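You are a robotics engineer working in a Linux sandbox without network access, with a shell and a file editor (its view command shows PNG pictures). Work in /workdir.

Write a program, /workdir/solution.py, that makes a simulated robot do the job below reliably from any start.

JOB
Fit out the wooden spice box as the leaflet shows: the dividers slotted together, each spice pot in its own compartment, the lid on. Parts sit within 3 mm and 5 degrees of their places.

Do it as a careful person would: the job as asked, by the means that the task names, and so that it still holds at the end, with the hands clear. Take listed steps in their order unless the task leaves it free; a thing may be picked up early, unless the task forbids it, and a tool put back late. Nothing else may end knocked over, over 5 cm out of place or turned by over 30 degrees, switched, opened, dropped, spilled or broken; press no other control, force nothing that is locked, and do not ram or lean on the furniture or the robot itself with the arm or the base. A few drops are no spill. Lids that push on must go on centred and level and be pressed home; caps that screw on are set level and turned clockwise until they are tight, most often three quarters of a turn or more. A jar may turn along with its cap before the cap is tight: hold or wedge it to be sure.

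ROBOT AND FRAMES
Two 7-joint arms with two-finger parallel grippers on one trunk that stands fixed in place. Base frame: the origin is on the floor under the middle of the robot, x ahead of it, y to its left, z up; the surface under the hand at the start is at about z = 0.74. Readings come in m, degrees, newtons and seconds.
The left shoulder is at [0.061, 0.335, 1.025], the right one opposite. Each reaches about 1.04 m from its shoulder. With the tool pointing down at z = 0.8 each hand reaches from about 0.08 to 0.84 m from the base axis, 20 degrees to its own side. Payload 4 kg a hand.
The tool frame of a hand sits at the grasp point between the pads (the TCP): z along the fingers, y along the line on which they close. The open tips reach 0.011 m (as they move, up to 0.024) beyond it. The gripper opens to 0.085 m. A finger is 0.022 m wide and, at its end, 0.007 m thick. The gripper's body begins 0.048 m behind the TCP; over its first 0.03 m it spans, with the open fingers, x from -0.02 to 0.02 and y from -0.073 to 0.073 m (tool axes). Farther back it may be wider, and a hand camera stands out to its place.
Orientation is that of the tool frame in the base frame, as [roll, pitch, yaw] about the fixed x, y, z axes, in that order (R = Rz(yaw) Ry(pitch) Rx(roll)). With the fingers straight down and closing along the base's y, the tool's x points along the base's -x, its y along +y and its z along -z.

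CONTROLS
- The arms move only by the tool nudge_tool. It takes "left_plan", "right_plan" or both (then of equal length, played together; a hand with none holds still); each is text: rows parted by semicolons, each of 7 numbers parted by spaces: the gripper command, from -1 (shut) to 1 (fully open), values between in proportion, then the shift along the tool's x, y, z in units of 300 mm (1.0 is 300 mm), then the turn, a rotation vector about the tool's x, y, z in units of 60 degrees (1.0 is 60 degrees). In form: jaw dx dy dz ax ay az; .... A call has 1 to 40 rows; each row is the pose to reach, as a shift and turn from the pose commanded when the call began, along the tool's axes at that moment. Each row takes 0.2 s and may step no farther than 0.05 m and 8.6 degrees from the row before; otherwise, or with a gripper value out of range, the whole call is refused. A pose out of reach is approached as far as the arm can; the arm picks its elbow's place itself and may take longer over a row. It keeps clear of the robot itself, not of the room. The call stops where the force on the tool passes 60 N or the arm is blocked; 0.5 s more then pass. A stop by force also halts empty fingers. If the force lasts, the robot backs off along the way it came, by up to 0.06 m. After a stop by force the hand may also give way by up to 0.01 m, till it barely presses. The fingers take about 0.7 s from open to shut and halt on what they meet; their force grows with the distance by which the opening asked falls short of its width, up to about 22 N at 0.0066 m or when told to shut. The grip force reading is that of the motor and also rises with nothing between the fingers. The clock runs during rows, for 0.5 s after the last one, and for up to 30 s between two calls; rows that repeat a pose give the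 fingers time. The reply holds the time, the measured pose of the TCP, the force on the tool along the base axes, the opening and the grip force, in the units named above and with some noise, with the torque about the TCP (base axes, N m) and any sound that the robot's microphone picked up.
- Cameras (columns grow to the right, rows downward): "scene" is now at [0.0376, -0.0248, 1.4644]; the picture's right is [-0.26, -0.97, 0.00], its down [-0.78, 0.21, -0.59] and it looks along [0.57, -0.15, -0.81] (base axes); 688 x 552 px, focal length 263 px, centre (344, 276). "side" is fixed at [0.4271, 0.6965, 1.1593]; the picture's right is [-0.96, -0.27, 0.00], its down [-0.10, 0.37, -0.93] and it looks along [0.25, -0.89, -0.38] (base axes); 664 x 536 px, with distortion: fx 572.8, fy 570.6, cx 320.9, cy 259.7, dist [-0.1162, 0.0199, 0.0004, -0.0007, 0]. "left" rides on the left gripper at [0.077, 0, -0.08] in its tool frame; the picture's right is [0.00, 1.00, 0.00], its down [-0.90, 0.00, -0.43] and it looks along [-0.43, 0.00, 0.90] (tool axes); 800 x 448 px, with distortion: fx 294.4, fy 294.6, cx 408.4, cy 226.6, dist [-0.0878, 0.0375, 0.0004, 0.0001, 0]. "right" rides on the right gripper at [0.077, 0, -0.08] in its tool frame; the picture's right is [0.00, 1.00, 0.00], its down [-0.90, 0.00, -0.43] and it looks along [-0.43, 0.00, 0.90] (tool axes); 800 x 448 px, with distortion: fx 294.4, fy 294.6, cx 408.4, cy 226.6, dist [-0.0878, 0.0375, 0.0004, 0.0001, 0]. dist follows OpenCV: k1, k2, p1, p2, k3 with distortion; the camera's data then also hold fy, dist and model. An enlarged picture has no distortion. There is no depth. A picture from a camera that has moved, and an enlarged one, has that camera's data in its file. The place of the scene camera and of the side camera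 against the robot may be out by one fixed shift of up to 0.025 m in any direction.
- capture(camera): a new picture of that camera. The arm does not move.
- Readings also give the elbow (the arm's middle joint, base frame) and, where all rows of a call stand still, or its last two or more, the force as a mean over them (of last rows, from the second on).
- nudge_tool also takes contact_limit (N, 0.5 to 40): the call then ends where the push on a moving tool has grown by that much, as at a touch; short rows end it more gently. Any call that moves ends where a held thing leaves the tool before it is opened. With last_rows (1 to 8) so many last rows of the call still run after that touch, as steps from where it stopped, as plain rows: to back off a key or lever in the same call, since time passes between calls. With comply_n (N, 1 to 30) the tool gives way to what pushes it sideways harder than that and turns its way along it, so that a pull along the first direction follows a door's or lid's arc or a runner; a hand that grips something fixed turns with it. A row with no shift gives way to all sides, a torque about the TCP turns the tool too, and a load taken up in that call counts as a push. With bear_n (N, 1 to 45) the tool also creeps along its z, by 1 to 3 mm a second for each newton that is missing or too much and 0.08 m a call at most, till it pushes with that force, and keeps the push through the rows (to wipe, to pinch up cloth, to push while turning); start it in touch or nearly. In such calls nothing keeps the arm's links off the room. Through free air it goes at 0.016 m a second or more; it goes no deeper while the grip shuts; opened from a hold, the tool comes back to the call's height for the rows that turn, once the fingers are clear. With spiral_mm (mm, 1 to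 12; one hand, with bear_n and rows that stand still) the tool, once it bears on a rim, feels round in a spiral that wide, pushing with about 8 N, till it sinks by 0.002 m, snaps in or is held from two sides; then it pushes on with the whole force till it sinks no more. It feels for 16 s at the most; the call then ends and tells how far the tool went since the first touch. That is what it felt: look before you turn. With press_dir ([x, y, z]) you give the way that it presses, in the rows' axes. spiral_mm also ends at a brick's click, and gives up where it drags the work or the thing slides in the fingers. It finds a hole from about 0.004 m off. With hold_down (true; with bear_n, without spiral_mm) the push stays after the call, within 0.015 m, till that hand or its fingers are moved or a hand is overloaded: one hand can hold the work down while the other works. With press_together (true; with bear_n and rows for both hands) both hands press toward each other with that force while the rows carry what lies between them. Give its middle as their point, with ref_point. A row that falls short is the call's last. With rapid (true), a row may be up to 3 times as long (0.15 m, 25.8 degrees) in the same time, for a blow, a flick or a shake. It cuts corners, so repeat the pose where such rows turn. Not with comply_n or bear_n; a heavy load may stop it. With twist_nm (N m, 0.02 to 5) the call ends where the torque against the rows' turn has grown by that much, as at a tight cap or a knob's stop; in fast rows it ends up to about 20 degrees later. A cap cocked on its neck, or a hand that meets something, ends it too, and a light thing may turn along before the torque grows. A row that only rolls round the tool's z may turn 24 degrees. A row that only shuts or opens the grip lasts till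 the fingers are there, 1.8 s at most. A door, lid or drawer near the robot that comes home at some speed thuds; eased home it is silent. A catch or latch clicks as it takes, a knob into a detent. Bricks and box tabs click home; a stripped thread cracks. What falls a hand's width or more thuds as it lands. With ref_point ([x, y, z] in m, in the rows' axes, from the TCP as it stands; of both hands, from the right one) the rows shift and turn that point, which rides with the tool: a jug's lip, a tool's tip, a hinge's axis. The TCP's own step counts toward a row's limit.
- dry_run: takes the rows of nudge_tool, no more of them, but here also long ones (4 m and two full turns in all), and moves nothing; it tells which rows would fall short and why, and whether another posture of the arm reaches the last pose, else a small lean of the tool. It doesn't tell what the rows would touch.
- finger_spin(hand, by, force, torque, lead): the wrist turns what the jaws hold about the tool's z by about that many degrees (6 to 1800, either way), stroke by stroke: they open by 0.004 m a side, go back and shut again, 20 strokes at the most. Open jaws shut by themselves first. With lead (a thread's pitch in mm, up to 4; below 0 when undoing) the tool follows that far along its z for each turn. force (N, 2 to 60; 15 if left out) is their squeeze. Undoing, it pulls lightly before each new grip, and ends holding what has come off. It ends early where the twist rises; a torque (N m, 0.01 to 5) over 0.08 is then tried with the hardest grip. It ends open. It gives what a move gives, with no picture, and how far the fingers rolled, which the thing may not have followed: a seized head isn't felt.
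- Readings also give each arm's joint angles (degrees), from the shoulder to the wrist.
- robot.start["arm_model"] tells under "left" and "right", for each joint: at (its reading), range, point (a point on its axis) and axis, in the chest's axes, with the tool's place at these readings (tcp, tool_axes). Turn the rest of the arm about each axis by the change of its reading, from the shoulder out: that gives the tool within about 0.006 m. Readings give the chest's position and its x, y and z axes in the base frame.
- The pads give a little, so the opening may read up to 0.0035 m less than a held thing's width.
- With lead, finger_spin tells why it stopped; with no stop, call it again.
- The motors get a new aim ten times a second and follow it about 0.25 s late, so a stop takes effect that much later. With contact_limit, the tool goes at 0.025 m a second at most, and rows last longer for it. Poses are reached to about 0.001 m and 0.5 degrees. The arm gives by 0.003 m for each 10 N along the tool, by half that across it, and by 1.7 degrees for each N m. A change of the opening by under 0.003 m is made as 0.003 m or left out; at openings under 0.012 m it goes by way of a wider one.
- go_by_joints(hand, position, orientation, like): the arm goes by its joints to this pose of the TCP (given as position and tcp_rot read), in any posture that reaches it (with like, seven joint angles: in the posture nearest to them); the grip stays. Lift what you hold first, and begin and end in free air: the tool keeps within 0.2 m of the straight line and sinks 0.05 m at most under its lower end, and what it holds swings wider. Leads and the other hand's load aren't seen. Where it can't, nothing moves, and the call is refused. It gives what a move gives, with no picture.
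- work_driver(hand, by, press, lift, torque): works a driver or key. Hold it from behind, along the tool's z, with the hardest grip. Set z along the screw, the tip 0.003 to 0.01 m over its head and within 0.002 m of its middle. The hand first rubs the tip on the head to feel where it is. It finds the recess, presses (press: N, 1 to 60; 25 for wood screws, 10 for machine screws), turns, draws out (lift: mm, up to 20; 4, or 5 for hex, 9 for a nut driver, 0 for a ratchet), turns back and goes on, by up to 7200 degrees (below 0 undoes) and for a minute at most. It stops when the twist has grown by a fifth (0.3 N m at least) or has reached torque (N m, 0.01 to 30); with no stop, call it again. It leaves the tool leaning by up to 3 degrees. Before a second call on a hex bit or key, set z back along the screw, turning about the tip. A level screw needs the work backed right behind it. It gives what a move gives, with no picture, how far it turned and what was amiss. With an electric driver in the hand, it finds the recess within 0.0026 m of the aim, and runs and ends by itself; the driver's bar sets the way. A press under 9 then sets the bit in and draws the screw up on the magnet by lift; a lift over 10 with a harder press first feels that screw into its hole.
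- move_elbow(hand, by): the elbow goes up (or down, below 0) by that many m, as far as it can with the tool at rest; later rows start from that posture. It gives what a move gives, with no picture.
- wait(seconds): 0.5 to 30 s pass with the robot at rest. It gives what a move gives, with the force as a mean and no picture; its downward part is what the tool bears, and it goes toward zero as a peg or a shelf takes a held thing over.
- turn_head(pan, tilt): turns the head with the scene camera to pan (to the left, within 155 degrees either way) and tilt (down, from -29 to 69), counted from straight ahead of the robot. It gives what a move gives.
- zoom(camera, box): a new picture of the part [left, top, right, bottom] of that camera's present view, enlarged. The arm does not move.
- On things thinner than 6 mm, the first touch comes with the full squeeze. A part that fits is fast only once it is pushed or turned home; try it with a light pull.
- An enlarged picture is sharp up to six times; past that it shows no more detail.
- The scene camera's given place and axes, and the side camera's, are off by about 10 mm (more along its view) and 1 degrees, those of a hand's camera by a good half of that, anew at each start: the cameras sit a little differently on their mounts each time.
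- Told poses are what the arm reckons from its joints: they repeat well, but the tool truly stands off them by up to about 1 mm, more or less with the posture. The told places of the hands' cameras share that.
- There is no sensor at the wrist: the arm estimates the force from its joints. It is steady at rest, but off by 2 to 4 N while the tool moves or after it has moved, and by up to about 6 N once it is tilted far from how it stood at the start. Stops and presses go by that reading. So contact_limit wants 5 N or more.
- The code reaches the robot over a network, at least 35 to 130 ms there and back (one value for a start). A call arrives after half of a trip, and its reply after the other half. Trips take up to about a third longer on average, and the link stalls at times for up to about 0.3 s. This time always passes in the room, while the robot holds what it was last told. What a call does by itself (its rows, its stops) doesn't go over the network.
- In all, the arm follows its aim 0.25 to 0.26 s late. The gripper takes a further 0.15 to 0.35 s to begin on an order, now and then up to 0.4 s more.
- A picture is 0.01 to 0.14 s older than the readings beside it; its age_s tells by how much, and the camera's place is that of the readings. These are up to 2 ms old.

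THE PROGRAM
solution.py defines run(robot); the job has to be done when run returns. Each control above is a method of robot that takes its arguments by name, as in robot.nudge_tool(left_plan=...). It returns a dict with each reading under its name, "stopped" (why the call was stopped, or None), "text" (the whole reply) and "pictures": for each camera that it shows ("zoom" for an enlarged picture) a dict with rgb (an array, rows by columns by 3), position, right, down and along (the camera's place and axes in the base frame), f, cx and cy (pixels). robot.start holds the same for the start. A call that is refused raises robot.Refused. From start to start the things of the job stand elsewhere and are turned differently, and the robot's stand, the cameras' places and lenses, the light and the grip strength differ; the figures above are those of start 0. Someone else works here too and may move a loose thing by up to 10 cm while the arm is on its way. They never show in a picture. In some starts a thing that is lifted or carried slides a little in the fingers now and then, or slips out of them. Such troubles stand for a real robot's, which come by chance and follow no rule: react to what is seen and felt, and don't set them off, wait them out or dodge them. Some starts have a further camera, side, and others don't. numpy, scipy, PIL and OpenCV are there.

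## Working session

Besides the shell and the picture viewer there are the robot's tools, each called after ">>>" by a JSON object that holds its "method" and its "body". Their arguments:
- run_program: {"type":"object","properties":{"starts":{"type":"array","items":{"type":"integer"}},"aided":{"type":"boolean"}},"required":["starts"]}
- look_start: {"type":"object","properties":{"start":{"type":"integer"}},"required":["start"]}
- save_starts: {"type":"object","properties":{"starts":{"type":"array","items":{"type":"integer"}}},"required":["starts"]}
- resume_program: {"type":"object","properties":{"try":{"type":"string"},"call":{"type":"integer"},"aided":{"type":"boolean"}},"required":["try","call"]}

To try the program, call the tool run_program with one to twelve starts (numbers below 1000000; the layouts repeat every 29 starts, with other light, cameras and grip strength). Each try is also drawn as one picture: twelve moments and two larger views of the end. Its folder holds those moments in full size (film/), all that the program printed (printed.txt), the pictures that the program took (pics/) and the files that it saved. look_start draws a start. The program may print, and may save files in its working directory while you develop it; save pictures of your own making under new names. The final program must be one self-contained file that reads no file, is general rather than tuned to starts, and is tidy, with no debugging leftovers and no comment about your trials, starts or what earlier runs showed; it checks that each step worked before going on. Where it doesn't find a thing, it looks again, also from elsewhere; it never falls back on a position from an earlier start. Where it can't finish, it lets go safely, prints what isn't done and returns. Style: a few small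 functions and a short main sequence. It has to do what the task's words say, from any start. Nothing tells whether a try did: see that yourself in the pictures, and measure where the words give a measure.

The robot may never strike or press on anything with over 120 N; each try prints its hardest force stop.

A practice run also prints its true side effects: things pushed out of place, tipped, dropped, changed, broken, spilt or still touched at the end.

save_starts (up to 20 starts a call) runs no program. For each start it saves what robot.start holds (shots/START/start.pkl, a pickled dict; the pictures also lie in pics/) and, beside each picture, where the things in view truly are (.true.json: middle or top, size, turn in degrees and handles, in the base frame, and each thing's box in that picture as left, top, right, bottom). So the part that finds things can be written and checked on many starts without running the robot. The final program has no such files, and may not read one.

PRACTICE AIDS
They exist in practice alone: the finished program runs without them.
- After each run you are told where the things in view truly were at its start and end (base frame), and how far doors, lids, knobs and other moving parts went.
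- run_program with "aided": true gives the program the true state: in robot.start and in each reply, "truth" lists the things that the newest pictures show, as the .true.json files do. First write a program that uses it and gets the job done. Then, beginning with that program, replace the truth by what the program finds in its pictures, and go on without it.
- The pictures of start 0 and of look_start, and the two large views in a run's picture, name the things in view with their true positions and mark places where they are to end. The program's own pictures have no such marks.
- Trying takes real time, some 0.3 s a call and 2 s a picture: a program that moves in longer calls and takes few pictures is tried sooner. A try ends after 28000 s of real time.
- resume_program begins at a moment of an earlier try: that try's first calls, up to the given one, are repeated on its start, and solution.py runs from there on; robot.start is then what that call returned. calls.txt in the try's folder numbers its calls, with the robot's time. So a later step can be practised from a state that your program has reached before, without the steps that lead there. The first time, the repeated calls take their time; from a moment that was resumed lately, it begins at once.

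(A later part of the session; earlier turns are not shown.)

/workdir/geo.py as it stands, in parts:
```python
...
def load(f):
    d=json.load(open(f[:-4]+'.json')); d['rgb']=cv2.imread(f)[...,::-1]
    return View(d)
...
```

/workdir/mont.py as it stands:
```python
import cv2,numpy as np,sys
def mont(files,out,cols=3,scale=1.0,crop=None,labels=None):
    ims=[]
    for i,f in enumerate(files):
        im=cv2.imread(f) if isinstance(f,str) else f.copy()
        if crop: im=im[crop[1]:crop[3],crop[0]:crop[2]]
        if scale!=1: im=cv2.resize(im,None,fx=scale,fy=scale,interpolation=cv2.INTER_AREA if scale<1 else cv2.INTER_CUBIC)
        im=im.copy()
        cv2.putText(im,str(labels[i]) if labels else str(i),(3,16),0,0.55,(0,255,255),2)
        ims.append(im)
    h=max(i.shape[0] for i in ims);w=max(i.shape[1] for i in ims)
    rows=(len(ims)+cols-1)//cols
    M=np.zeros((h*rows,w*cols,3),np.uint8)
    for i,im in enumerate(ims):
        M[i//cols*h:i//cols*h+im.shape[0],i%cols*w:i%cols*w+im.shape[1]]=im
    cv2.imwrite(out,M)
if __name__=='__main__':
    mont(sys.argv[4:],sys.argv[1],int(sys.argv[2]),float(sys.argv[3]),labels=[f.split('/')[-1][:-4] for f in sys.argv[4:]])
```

```bash
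cd /workdir; ls runs/006_start0; grep -E "settle|TRUE|tip z|goal|stopped|LOST" runs/006_start0/printed.txt | cut -c1-230 | head -120; sed -n 15,40p runs/006_start0/printed.txt | cut -c1-200
```

```text
calls.txt
film
film.png
log.pkl
pics
printed.txt
solution.py
  settle [ 0.3  0.  -0.5] [ 0.3  0.1 -0.6] 0.24 0.0
  settle [0.1 0.3 0.6] [-0.1 -0.5  0.3] -0.17 0.0
  settle [ 0.3 -0.1 -0.4] [ 0.3 -0.1 -0.4] -0.3 -0.0
  settle [-0.5  0.8 -0.5] [0.4 0.4 0.7] 0.1 0.1
  settle [-0.7 -0.6  0.3] [ 0.6  0.3 -0.8] 0.2 -0.2
   TRUE slotted divider ([0.622, 0.192, 0.77], -89.0, 0, [0.751, 0.789])
   TRUE slotted divider ([0.737, -0.073, 0.857], -87.0, 0, [0.838, 0.876])
  settle [-0.1 -0.1 -0.5] [-0.1 -0.1 -0.6] 0.0 -0.0
   TRUE slotted divider ([0.736, -0.075, 0.834], -87.0, 0, [0.815, 0.854])
left rows 15 real 2.4 t 55.6 [ 0.7352 -0.0666  0.8196] h -87.1 l 31.2 [ 12.6  75.3 -33.9  29.4   4.3  65.4  67.1] w 0.0059 F [-1.3, 2.3, -0.2] stopped in row 9 (left hand): the force on the tool changed by as much as was asked; th
  tip z 0.7994989398862281 .0, 1.0]]
stopped in row 9 (left hand): the force on the tool changed by as much as was asked; the commanded pose now lies on the row's line, as far along as the tool got
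   TRUE slotted divider ([0.736, -0.074, 0.8], -87.0, 3, [0.775, 0.824])
   TRUE slotted divider ([0.736, -0.074, 0.799], -87.0, 3, [0.775, 0.824])
   TRUE spice box ([0.702, -0.076, 0.774], -87.0, 0, [0.74, 0.808])
  settle [ 0.5 -0.1 -0.2] [ 0.5 -0.1 -0.2] 0.1 -0.0
  settle [-0.2  0.5 -0.1] [-0.4 -0.3 -0.1] -0.4 -0.0
   TRUE slotted divider ([0.554, 0.192, 0.77], -89.0, 0, [0.751, 0.789])
   TRUE slotted divider ([0.67, -0.077, 0.855], -87.0, 0, [0.836, 0.874])
  settle [ 0.7 -0.1 -0.4] [-0.3 -0.1  0. ] 0.0 -0.0
   TRUE slotted divider ([0.67, -0.077, 0.834], -87.0, 0, [0.815, 0.853])
left rows 16 real 4.2 t 83.2 [ 0.6689 -0.0731  0.7901] h -87.1 l 25.1 [ 13.7  67.6 -29.9  51.2   6.4  52.6  60.5] w 0.0059 F [-2.0, 0.9, -0.1] stopped in row 16 (left hand): the force on the tool changed by as much as was asked; t
  tip z 0.7688191332232382 0, 1.0]]
stopped in row 16 (left hand): the force on the tool changed by as much as was asked; the commanded pose now lies on the row's line, as far along as the tool got
   TRUE slotted divider ([0.67, -0.078, 0.768], -87.0, 0, [0.749, 0.787])
   TRUE slotted divider ([0.67, -0.078, 0.768], -87.0, 0, [0.749, 0.787])
   TRUE spice box ([0.702, -0.076, 0.774], -87.0, 0, [0.74, 0.808])
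  settle [ 0.2  0.5 -0.1] [ 0.3 -0.5 -1.1] 0.16 0.1
  settle [-0.3  0.7  0.3] [-0.  -0.4  0. ] -0.1 -0.2
   TRUE slotted divider ([0.588, 0.192, 0.77], -89.0, 180, [0.751, 0.789])
   TRUE slotted divider ([0.705, -0.11, 0.857], 3.0, 179, [0.837, 0.876])
  settle [0.4 0.2 0.8] [-0.1  0.6 -1.1] -0.04 -0.2
   TRUE slotted divider ([0.704, -0.108, 0.833], 3.0, 180, [0.814, 0.852])
left rows 15 real 4.3 t 112.4 [ 0.6988 -0.1095  0.7898] h 2.9 l 25.0 [ 48.7  67.5  22.5  46.3  -3.7  49.9 -43.9] w 0.0059 F [-1.7, -0.7, 0.8] stopped in row 15 (left hand): the force on the tool changed by as much as was asked; th
  tip z 0.7685020589555468 0, 1.0]]
stopped in row 15 (left hand): the force on the tool changed by as much as was asked; the commanded pose now lies on the row's line, as far along as the tool got
   TRUE slotted divider ([0.705, -0.109, 0.768], 3.0, 180, [0.749, 0.787])
   TRUE slotted divider ([0.705, -0.109, 0.768], 3.0, 180, [0.749, 0.787])
   TRUE spice box ([0.702, -0.076, 0.774], -87.0, 0, [0.74, 0.808])
  settle [-0.8  0.6 -0.2] [-0.   0.2  0. ] 0.02 -0.1
  settle [-0.5 -0.   0. ] [ 0.5 -0.4  0.2] 0.02 -0.1
   TRUE slotted divider ([0.52, 0.191, 0.77], -89.0, 180, [0.751, 0.789])
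   TRUE slotted divider ([0.7, -0.044, 0.857], 3.0, 179, [0.837, 0.877])
  settle [0.2 1.2 0.1] [-0.4  0.2  0.2] -0.07 0.1
   TRUE slotted divider ([0.7, -0.042, 0.834], 3.0, 180, [0.815, 0.854])
left rows 16 real 4.4 t 143.7 [ 0.6958 -0.0435  0.7901] h 2.8 l 25.0 [ 47.5  61.2  24.7  62.4  -8.5  39.4 -36. ] w 0.0059 F [-1.7, -1.3, 1.2] stopped in row 16 (left hand): the force on the tool changed by as much as was asked; th
  tip z 0.7688018967607626 0, 1.0]]
stopped in row 16 (left hand): the force on the tool changed by as much as was asked; the commanded pose now lies on the row's line, as far along as the tool got
   TRUE slotted divider ([0.701, -0.043, 0.768], 3.0, 180, [0.749, 0.787])
   TRUE slotted divider ([0.701, -0.043, 0.768], 3.0, 180, [0.749, 0.787])
   TRUE spice box ([0.702, -0.076, 0.774], -87.0, 0, [0.74, 0.808])
  settle [ 0.1 -1.  -0.2] [ 0.4  0.9 -0.6] -0.1 -0.1
  settle [ 0.2 -0.2  0.1] [-0.2 -0.  -0.8] 0.08 -0.2
  settle [0.2 0.7 0.5] [ 0.2 -0.6 -0.3] 0.16 -0.1
  settle [-0.2  0.4  0. ] [ 0.7 -0.1  0.1] 0.18 0.0
   TRUE coriander pot ([0.459, -0.442, 0.766], -90.0, 0, [0.74, 0.791])
  settle [ 0.  -0.3  0.3] [ 0.1 -0.4  0.2] -0.07 -0.2
   TRUE coriander pot ([0.773, -0.14, 0.851], -59.0, 2, [0.824, 0.877])
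right rows 11 real 2.9 t 190.2 [ 0.768  -0.1393  0.8116] h 15.4 l 20.2 [  3.   60.2 -28.4  61.6  35.   45.  -19.8] w 0.0128 F [0.2, -1.1, -0.2] stopped in row 11 (right hand): the force on the tool changed by as much as was asked;
  tip z 0.7837833267526535
   TRUE coriander pot ([0.773, -0.139, 0.774], -60.0, 0, [0.749, 0.8])
   goal [ 0.7714 -0.1385  0.774 ]
  settle [-0.2  0.1  0.6] [-0.1  0.1  0.2] -0.22 0.2
   TRUE chilli pot ([0.796, -0.312, 0.766], 17.0, 0, [0.74, 0.792])
  settle [1.3 0.3 0.9] [-0.  -0.5 -0.4] 0.06 0.0
   TRUE chilli pot ([0.77, -0.074, 0.85], 36.0, 5, [0.822, 0.879])
right rows 11 real 2.7 t 212.2 [ 0.7643 -0.0736  0.8122] h 20.5 l 19.9 [  8.2  62.7 -29.6  55.9  34.2  48.2 -17.3] w 0.0128 F [1.1, -0.7, 0.4] stopped in row 11 (right hand): the force on the tool changed by as much as was asked; 
  tip z 0.7843418488160037
   TRUE chilli pot ([0.769, -0.074, 0.774], 36.0, 0, [0.749, 0.8])
   goal [ 0.7679 -0.0725  0.774 ]
  settle [-1.1 -0.7  0.2] [0.2 0.1 0.2] 0.02 -0.1
   TRUE turmeric pot ([0.671, -0.497, 0.766], -29.0, 0, [0.74, 0.791])
  settle [ 1.4  0.  -3.2] [0.4 0.3 0.4] -0.13 0.1
   TRUE turmeric pot ([0.765, -0.008, 0.849], 11.0, 0, [0.824, 0.875])
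right rows 11 real 3.0 t 237.1 [ 0.7614 -0.0082  0.8123] h 25.3 l 20.3 [ 14.5  65.5 -29.2  48.8  33.4  51.2 -14.7] w 0.0128 F [0.7, -1.0, -0.3] stopped in row 11 (right hand): the force on the tool changed by as much as was asked;
  tip z 0.784497388460038
   TRUE turmeric pot ([0.765, -0.008, 0.774], 11.0, 0, [0.749, 0.8])
   goal [ 0.7645 -0.0066  0.774 ]
  settle [ 0.9 -2.  -1.3] [-0.5  0.3  0.8] -0.26 0.0
   TRUE mustard pot ([0.656, -0.246, 0.766], 29.0, 0, [0.74, 0.791])
  settle [ 0.7 -0.6 -0.4] [-0.4  0.5  0.5] 0.05 -0.0
   TRUE mustard pot ([0.706, -0.142, 0.849], 37.0, 0, [0.823, 0.875])
right rows 11 real 2.7 t 263.1 [ 0.7021 -0.1429  0.8128] h 16.8 l 19.9 [  2.8  52.1 -25.   78.9  34.3  35.6 -24. ] w 0.0131 F [0.5, -1.1, 0.1] stopped in row 11 (right hand): the force on the tool changed by as much as was asked; 
  tip z 0.784941041093971
   TRUE mustard pot ([0.706, -0.143, 0.774], 36.0, 0, [0.749, 0.8])
   goal [ 0.7055 -0.1419  0.774 ]
  settle [-0.9 -0.2 -0.7] [0.3 0.4 0.4] -0.33 -0.1
   TRUE salt pot ([0.622, -0.341, 0.766], -52.0, 0, [0.74, 0.791])
  settle [-1.1 -0.2  1.1] [ 0.3  0.7 -0.5] 0.43 -0.0
   TRUE salt pot ([0.703, -0.077, 0.848], -29.0, 0, [0.823, 0.874])
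right rows 11 real 2.7 t 287.0 [ 0.6985 -0.0772  0.812 ] h 21.8 l 20.0 [  8.6  54.2 -25.7  74.5  34.3  38.  -23.1] w 0.0131 F [1.8, -1.1, -1.1] stopped in row 11 (right hand): the force on the tool changed by as much as was asked;
  tip z 0.7841551363707808
   TRUE salt pot ([0.703, -0.077, 0.774], -28.0, 0, [0.749, 0.8])
   goal [ 0.702 -0.076  0.774]
  settle [0.5 0.2 0.1] [ 0.1 -0.6  0. ] 0.13 0.0
   TRUE cardamom pot ([0.723, -0.411, 0.766], 80.0, 0, [0.74, 0.791])
  settle [-0.  -0.7 -1.4] [-0.8  0.6  0.1] 0.03 -0.0
   TRUE cardamom pot ([0.699, -0.011, 0.849], 114.0, 0, [0.823, 0.875])
right rows 11 real 2.5 t 312.6 [ 0.6958 -0.0109  0.8123] h 27.0 l 20.0 [ 14.2  57.1 -26.5  67.9  33.3  41.4 -20.5] w 0.0131 F [0.7, 0.1, -0.1] stopped in row 11 (right hand): the force on the tool changed by as much as was asked; 
  tip z 0.7844550354689325
   TRUE cardamom pot ([0.699, -0.011, 0.774], 113.0, 0, [0.749, 0.8])
   goal [ 0.6985 -0.0101  0.774 ]
  settle [ 0.2 -0.5  0.3] [ 0.2 -0.5  0.3] -0.07 -0.1
   TRUE mace pot ([0.582, -0.483, 0.766], 131.0, 0, [0.74, 0.791])
  settle [-0.5  0.7 -1.1] [-0.6 -0.1 -0.4] 0.22 0.1
   TRUE mace pot ([0.639, -0.147, 0.848], 165.0, 1, [0.823, 0.874])
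right rows 11 real 2.6 t 336.9 [ 0.6358 -0.146   0.8124] h 18.3 l 20.1 [  4.7  44.9 -20.7  94.1  33.7  26.1 -27.1] w 0.0131 F [-0.1, 0.7, -0.5] stopped in row 11 (right hand): the force on the tool changed by as much as was asked;
  tip z 0.7845690971117585
   TRUE mace pot ([0.64, -0.147, 0.774], 164.0, 0, [0.749, 0.8])
   goal [ 0.6395 -0.1454  0.774 ]
  settle [0.4 0.5 0.2] [ 0.3 -0.4  0. ] -0.2 0.1
   TRUE rock salt pot ([0.477, -0.159, 0.766], 159.0, 0, [0.74, 0.791])
  settle [-0.   0.1  0.2] [ 0.1  0.1 -0.2] 0.08 -0.1
   TRUE rock salt pot ([0.637, -0.081, 0.848], 160.0, 0, [0.822, 0.874])
right rows 11 real 2.6 t 360.1 [ 0.6331 -0.0803  0.8126] h 24.0 l 20.1 [  9.3  47.5 -23.8  89.4  36.3  29.7 -28.1] w 0.0128 F [0.2, -0.4, -0.1] stopped in row 11 (right hand): the force on the tool changed by as much as was asked;
  tip z 0.7847691979493554
   TRUE rock salt pot ([0.638, -0.08, 0.774], 159.0, 0, [0.749, 0.8])
   goal [ 0.6361 -0.0795  0.774 ]
  settle [ 0.2 -0.3 -0.2] [ 0.3 -0.3 -0.1] 0.15 0.0
   TRUE cumin pot ([0.49, -0.041, 0.766], -83.0, 0, [0.74, 0.791])
left rows 7 real 1.3 t 32.4 [0.6201 0.2044 0.9004] h -88.8 l 31.1 [-25.5  51.2 -43.3  77.2   1.7  57.2  83.9] w 0.0259 F [-0.8, 0.1, -1.8] None []
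left rows 2 real 0.8 t 34.2 [0.6213 0.2004 0.8307] h -88.9 l 31.1 [-24.4  57.1 -41.5  79.9   3.5  49.8  85.8] w 0.0259 F [-2.0, 0.5, -1.1] None []
left rows 1 real 0.5 t 36.1 [0.6214 0.2004 0.8318] h -88.9 l 31.1 [-24.4  57.  -41.5  79.8   3.5  49.9  85.8] w 0.0259 F [-1.4, -0.3, -2.1] None []
  settle [-0.5  0.8 -0.5] [0.4 0.4 0.7] 0.1 0.1
left rows 2 real 0.5 t 38.2 [0.62   0.1992 0.7909] h -89.4 l 30.8 [-23.7  60.7 -40.3  80.7   4.9  46.   87. ] w 0.0259 F [-2.0, 1.0, -0.2] None []
left rows 1 real 0.4 t 40.0 [0.6215 0.2004 0.7902] h -88.8 l 30.8 [-23.7  60.6 -40.1  80.8   4.8  45.7  86.7] w 0.0259 F [-1.7, 0.6, -0.8] None []
  settle [-0.7 -0.6  0.3] [ 0.6  0.3 -0.8] 0.2 -0.2
left rows 3 real 1.6 t 42.7 [0.6212 0.2003 0.7903] h -88.9 l 30.8 [-23.7  60.7 -40.2  80.8   4.8  45.8  86.8] w 0.0059 F [-2.3, 0.3, -1.0] None []
   TRUE slotted divider ([0.622, 0.192, 0.77], -89.0, 0, [0.751, 0.789])
left rows 5 real 2.4 t 45.2 [0.621  0.1998 0.8756] h -89.3 l 31.2 [-24.7  53.6 -42.8  77.8   2.4  55.   84.5] w 0.0059 F [-2.2, 0.8, -2.2] None []
left rows 8 real 2.9 t 48.2 [ 0.7359 -0.0655  0.8769] h -87.0 l 31.0 [ 13.7  72.5 -34.   24.3   4.4  72.4  65. ] w 0.0059 F [-1.9, -0.2, -1.3] None []
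   TRUE slotted divider ([0.737, -0.073, 0.857], -87.0, 0, [0.838, 0.876])
left rows 1 real 1.3 t 50.1 [ 0.7345 -0.0673  0.8544] h -87.0 l 31.0 [ 13.2  73.3 -34.   27.2   4.4  69.1  65.6] w 0.0059 F [-1.0, 0.5, -2.5] None []
left rows 1 real 0.6 t 51.9 [ 0.7345 -0.0673  0.8546] h -87.0 l 31.0 [ 13.2  73.2 -34.   27.2   4.4  69.1  65.6] w 0.0059 F [-1.0, 0.5, -2.5] None []
  settle [-0.1 -0.1 -0.5] [-0.1 -0.1 -0.6] 0.0 -0.0
   TRUE slotted divider ([0.736, -0.075, 0.834], -87.0, 0, [0.815, 0.854])
left rows 15 real 2.4 t 55.6 [ 0.7352 -0.0666  0.8196] h -87.1 l 31.2 [ 12.6  75.3 -33.9  29.4   4.3  65.4  67.1] w 0.0059 F [-1.3, 2.3, -0.2] stopped in row 9 (left hand): the force on the tool chang
  tip z 0.7994989398862281 .0, 1.0]]
head pan, tilt: [-14.8, 53.9]
stopped in row 9 (left hand): the force on the tool changed by as much as was asked; the commanded pose now lies on the row's line, as far along as the tool got
   TRUE slotted divider ([0.736, -0.074, 0.8], -87.0, 3, [0.775, 0.824])
left rows 3 real 1.0 t 57.2 [ 0.7349 -0.0677  0.8195] h -87.0 l 31.1 [ 12.7  75.3 -33.9  29.4   4.3  65.4  67. ] w 0.02 F [-2.7, 1.0, -1.2] None []
left rows 3 real 0.6 t 58.4 [ 0.7344 -0.0681  0.9089] h -87.0 l 31.0 [ 15.   71.4 -33.3  20.1   3.8  76.9  64. ] w 0.02 F [-1.8, 0.5, -1.9] None []
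   TRUE slotted divider ([0.736, -0.074, 0.799], -87.0, 3, [0.775, 0.824])
   TRUE spice box ([0.702, -0.076, 0.774], -87.0, 0, [0.74, 0.808])
left rows 9 real 1.3 t 61.1 [0.551  0.2018 0.9023] h -88.9 l 25.1 [-25.1  41.3 -41.   91.7   1.2  50.7  81. ] w 0.0259 F [-1.9, -0.7, -0.4] None []
```

View /workdir/runs/006_start0/film.png

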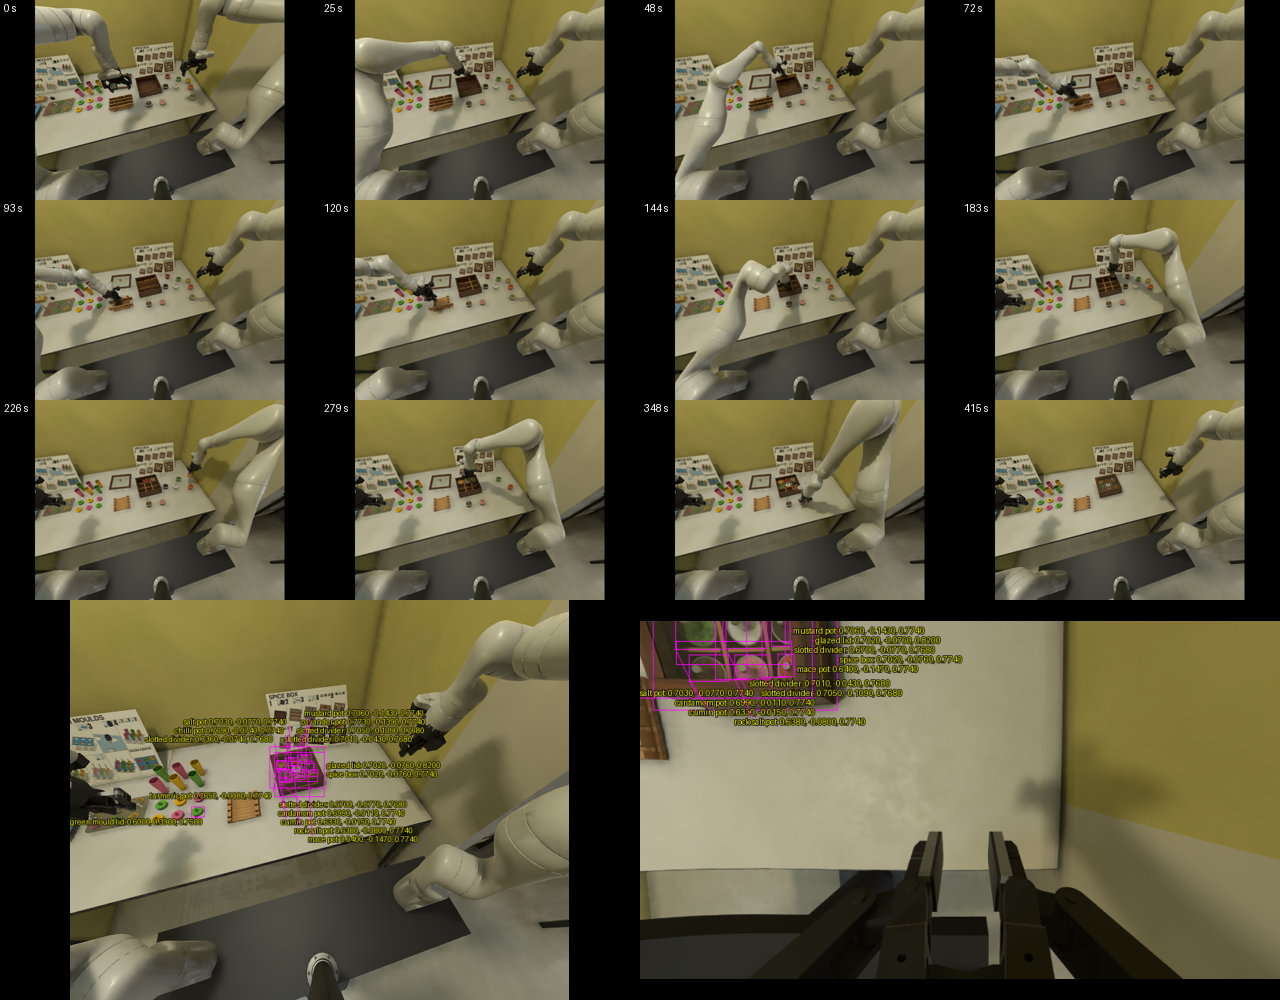

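```bash
cd /workdir; grep -o "real [0-9.]*" runs/006_start0/printed.txt | awk '{s+=$2} END {print s, NR}'; ls -la --time-style=full-iso runs/006_start0 runs/006_start0/pics | awk '{print $7,$9}' | sed -n '1,14p;200,204p' ; cat > lg.py <<'E'
import pickle,cv2,numpy as np
from mont import mont
def loadlog(d):
    L=pickle.load(open(f'{d}/log.pkl','rb'))
    for e in L:
        if 'pic' in e and e['pic']['rgb'].ndim<3: e['pic']['rgb']=cv2.imdecode(e['pic']['rgb'],1)
    return L
def show(L,idx,out='v/a.png',cols=2,scale=1):
    mont([L[i]['pic']['rgb'][...,::-1] for i in idx],out,cols,scale,labels=[f"{i} {L[i]['tag']}" for i in idx])
E
python3 -c "
from lg import *
L=loadlog('runs/006_start0')
print([(i,e['tag']) for i,e in enumerate(L)])
show(L,[0,1,5,7,9,10],'v/a.png'); show(L,[11,12,13,29,30,40],'v/b.png')
"
```

```text
224 192
 
 
03:33:08.146225322 .
03:27:06.514210069 ..
00:00:00.000000000 calls.txt
03:33:08.118225320 film
00:00:00.000000000 film.png
03:32:53.346224697 log.pkl
03:32:53.263825610 pics
03:32:52.767121094 printed.txt
03:27:06.521432840 solution.py
 
 
 
00:00:00.000000000 332_right.png
00:00:00.000000000 335_right.json
00:00:00.000000000 335_right.png
00:00:00.000000000 342_right.json
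00:00:00.000000000 342_right.png
[(0, 'survey'), (1, 'survey'), (2, 'cal'), (3, 'cal'), (4, 'cal'), (5, 'div_over'), (6, 'div_near'), (7, 'div_grip'), (8, 'div_gripz'), (9, 'div_hover'), (10, 'div_hoverz'), (11, 'div_low'), (12, 'div_in'), (13, 'div_done'), (14, 'div_over'), (15, 'div_near'), (16, 'div_grip'), (17, 'div_gripz'), (18, 'div_hover'), (19, 'div_hoverz'), (20, 'div_low'), (21, 'div_in'), (22, 'div_done'), (23, 'div_over'), (24, 'div_near'), (25, 'div_grip'), (26, 'div_gripz'), (27, 'div_hover'), (28, 'div_hoverz'), (29, 'div_low'), (30, 'div_in'), (31, 'div_done'), (32, 'div_over'), (33, 'div_near'), (34, 'div_grip'), (35, 'div_gripz'), (36, 'div_hover'), (37, 'div_hoverz'), (38, 'div_low'), (39, 'div_in'), (40, 'div_done'), (41, 'cal'), (42, 'cal'), (43, 'cal'), (44, 'pot_over'), (45, 'pot_near'), (46, 'pot_grip'), (47, 'pot_hover'), (48, 'pot_hoverz'), (49, 'pot_low'), (50, 'pot_done'), (51, 'pot_over'), (52, 'pot_near'), (53, 'pot_grip'), (54, 'pot_hover'), (55, 'pot_hoverz'), (56, 'pot_low'), (57, 'pot_done'), (58, 'pot_over'), (59, 'pot_near'), (60, 'pot_grip'), (61, 'pot_hover'), (62, 'pot_hoverz'), (63, 'pot_low'), (64, 'pot_done'), (65, 'pot_over'), (66, 'pot_near'), (67, 'pot_grip'), (68, 'pot_hover'), (69, 'pot_hoverz'), (70, 'pot_low'), (71, 'pot_done'), (72, 'pot_over'), (73, 'pot_near'), (74, 'pot_grip'), (75, 'pot_hover'), (76, 'pot_hoverz'), (77, 'pot_low'), (78, 'pot_done'), (79, 'pot_over'), (80, 'pot_near'), (81, 'pot_grip'), (82, 'pot_hover'), (83, 'pot_hoverz'), (84, 'pot_low'), (85, 'pot_done'), (86, 'pot_over'), (87, 'pot_near'), (88, 'pot_grip'), (89, 'pot_hover'), (90, 'pot_hoverz'), (91, 'pot_low'), (92, 'pot_done'), (93, 'pot_over'), (94, 'pot_near'), (95, 'pot_grip'), (96, 'pot_hover'), (97, 'pot_hoverz'), (98, 'pot_low'), (99, 'pot_done'),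 (100, 'pot_over'), (101, 'pot_near'), (102, 'pot_grip'), (103, 'pot_hover'), (104, 'pot_hoverz'), (105, 'pot_low'), (106, 'pot_done'), (107, 'lid_over'), (108, 'lid_near'), (109, 'lid_grip'), (110, 'lid_up'), (111, 'lid_hover'), (112, 'lid_low'), (113, 'lid_done')]
```

View /workdir/v/a.png

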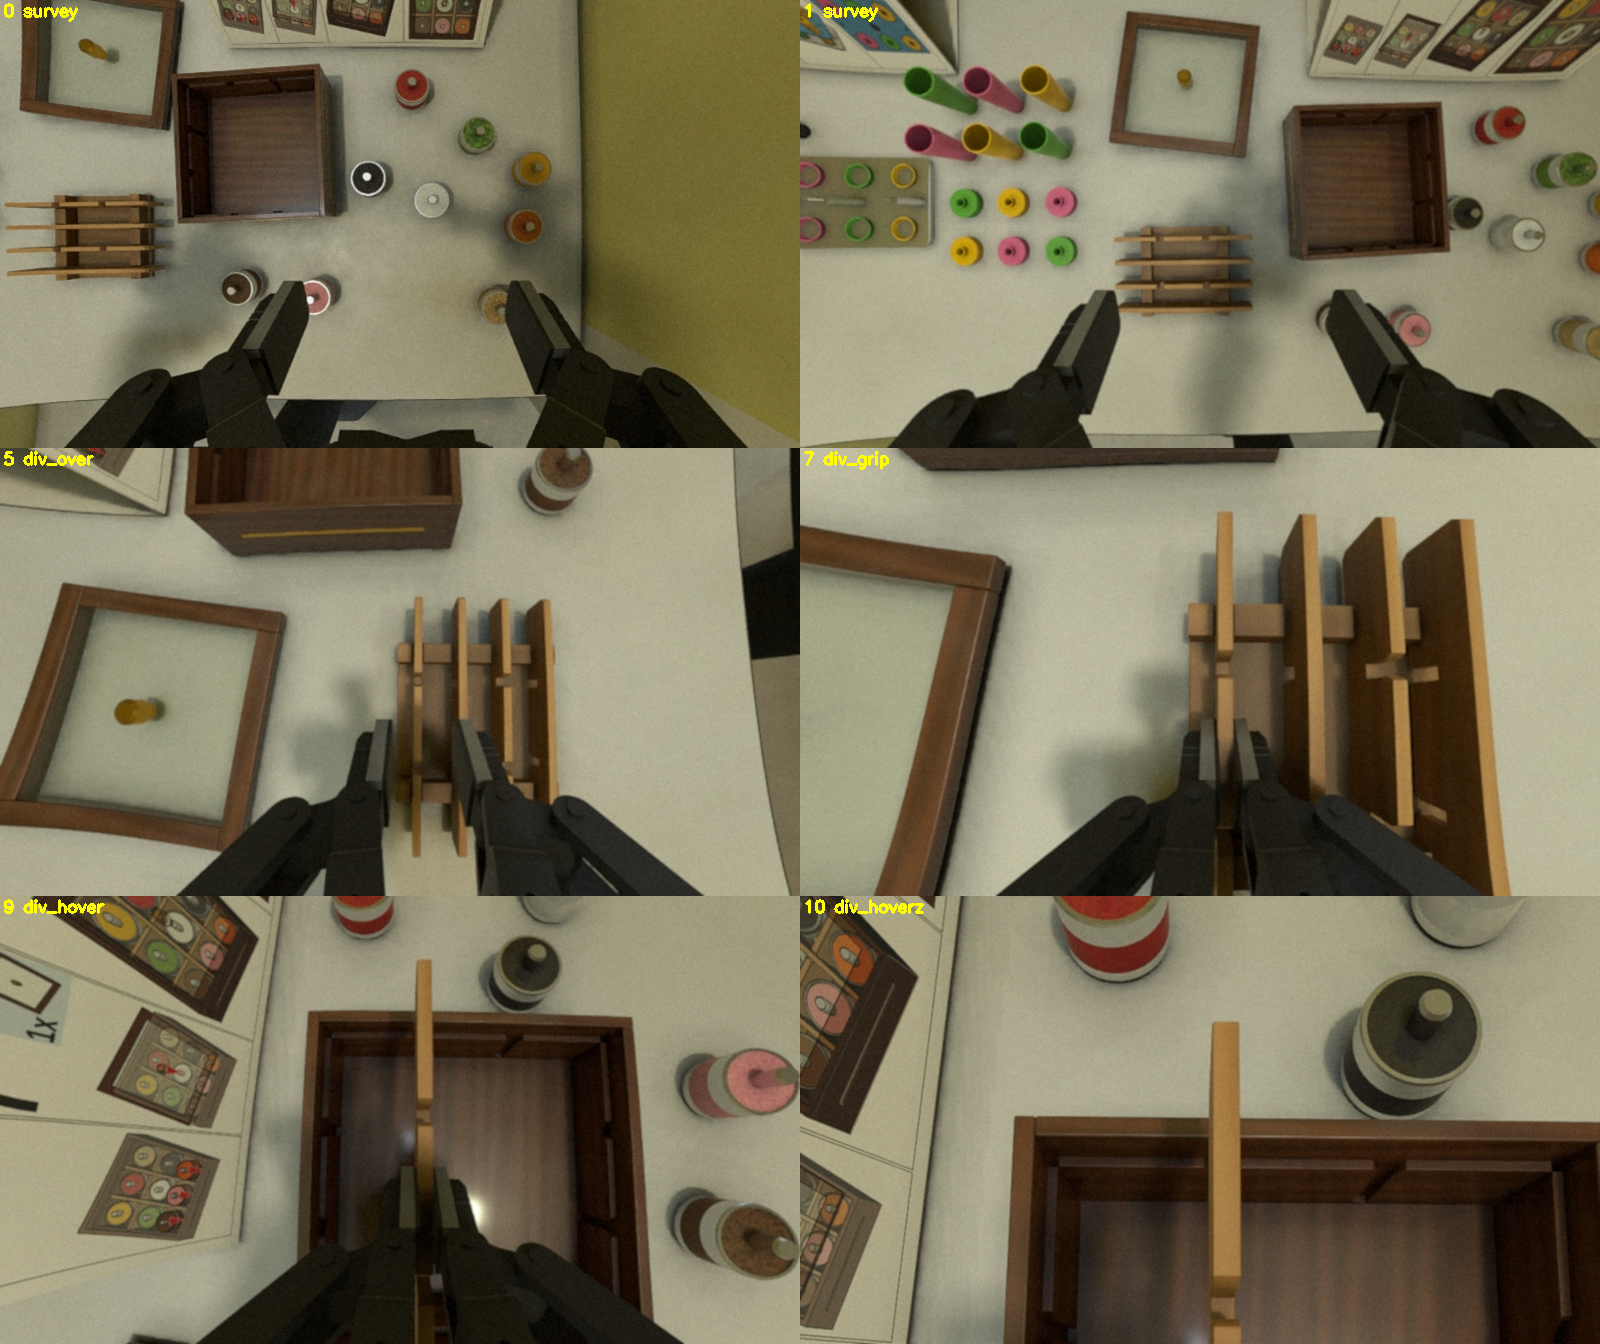

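View /workdir/v/b.png

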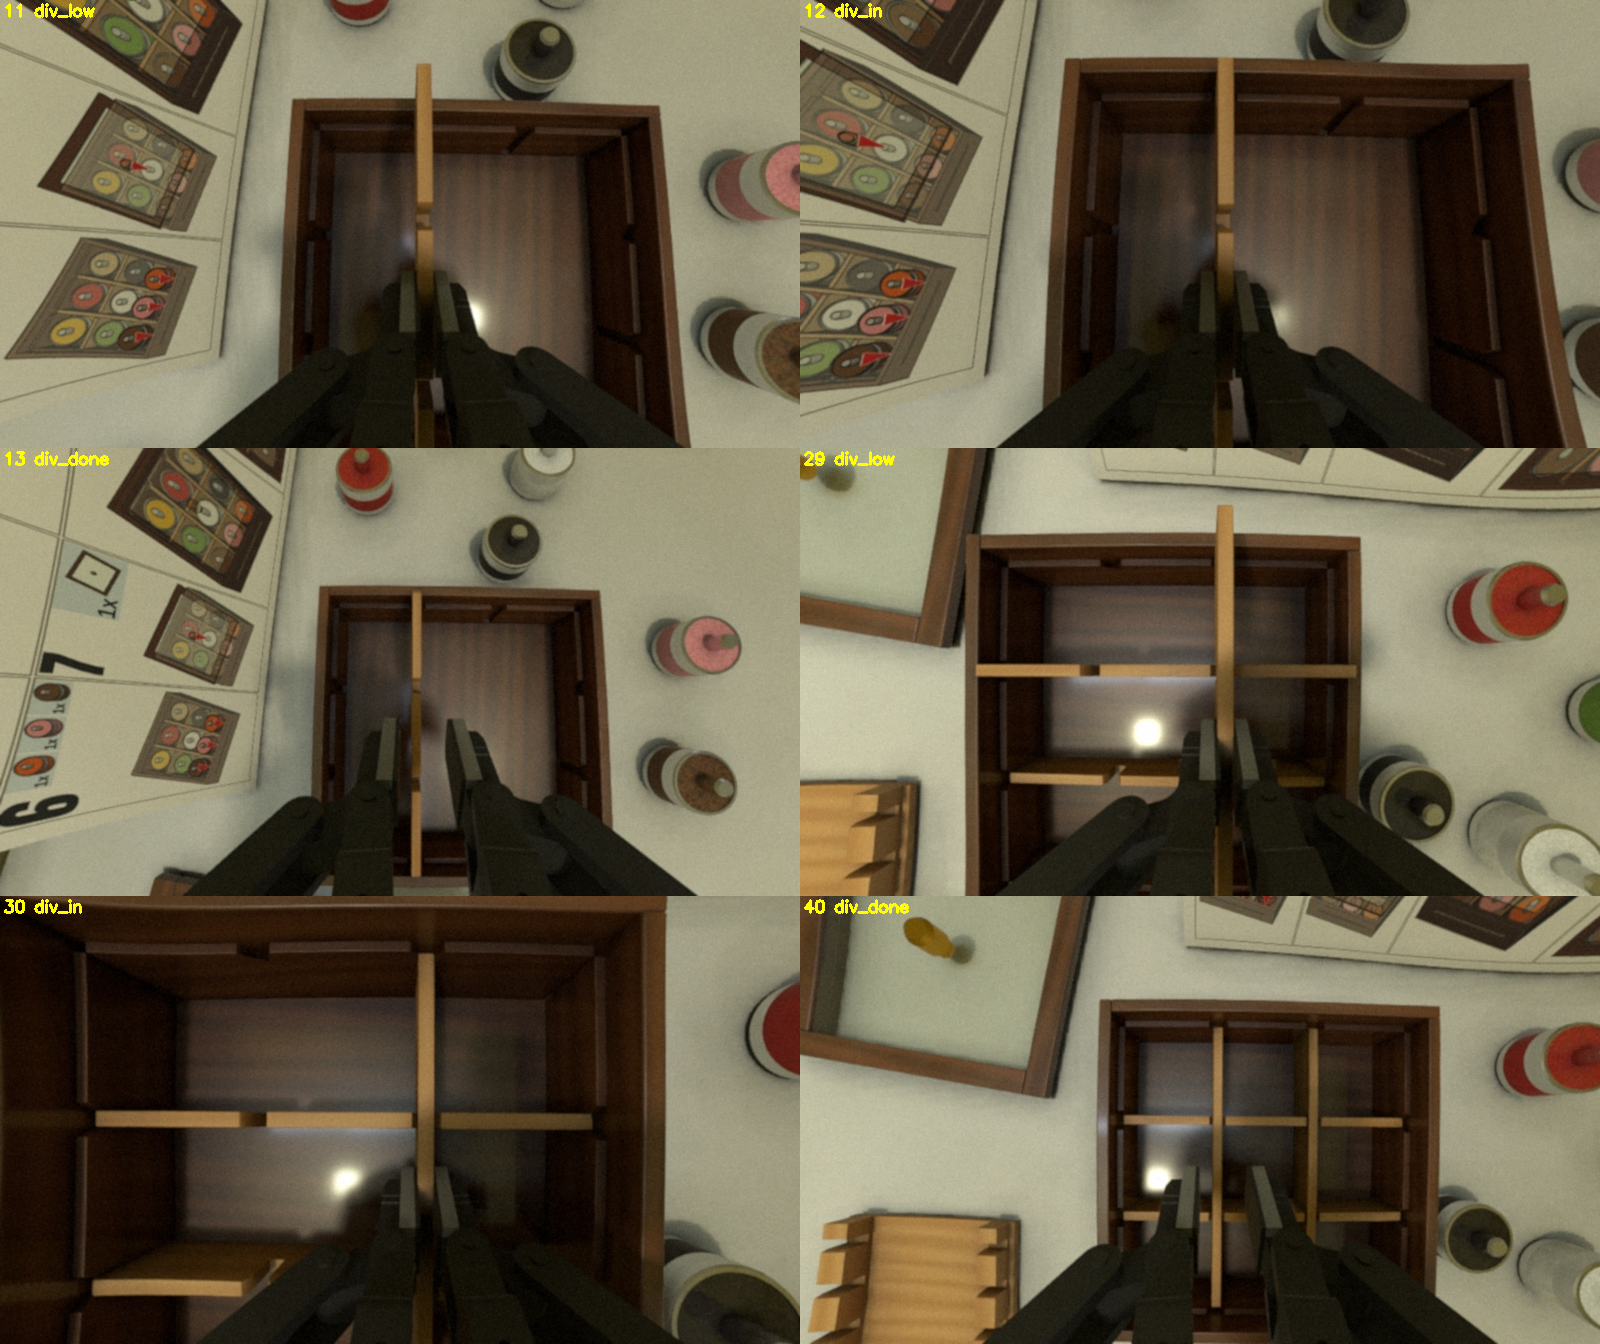

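```bash
cd /workdir; python3 -c "
from lg import *
L=loadlog('runs/006_start0')
show(L,[44,46,54,55,72,76,83,106],'v/a.png'); show(L,[107,109,111,112,113,43],'v/b.png')
"
```

```text
(no output)
```

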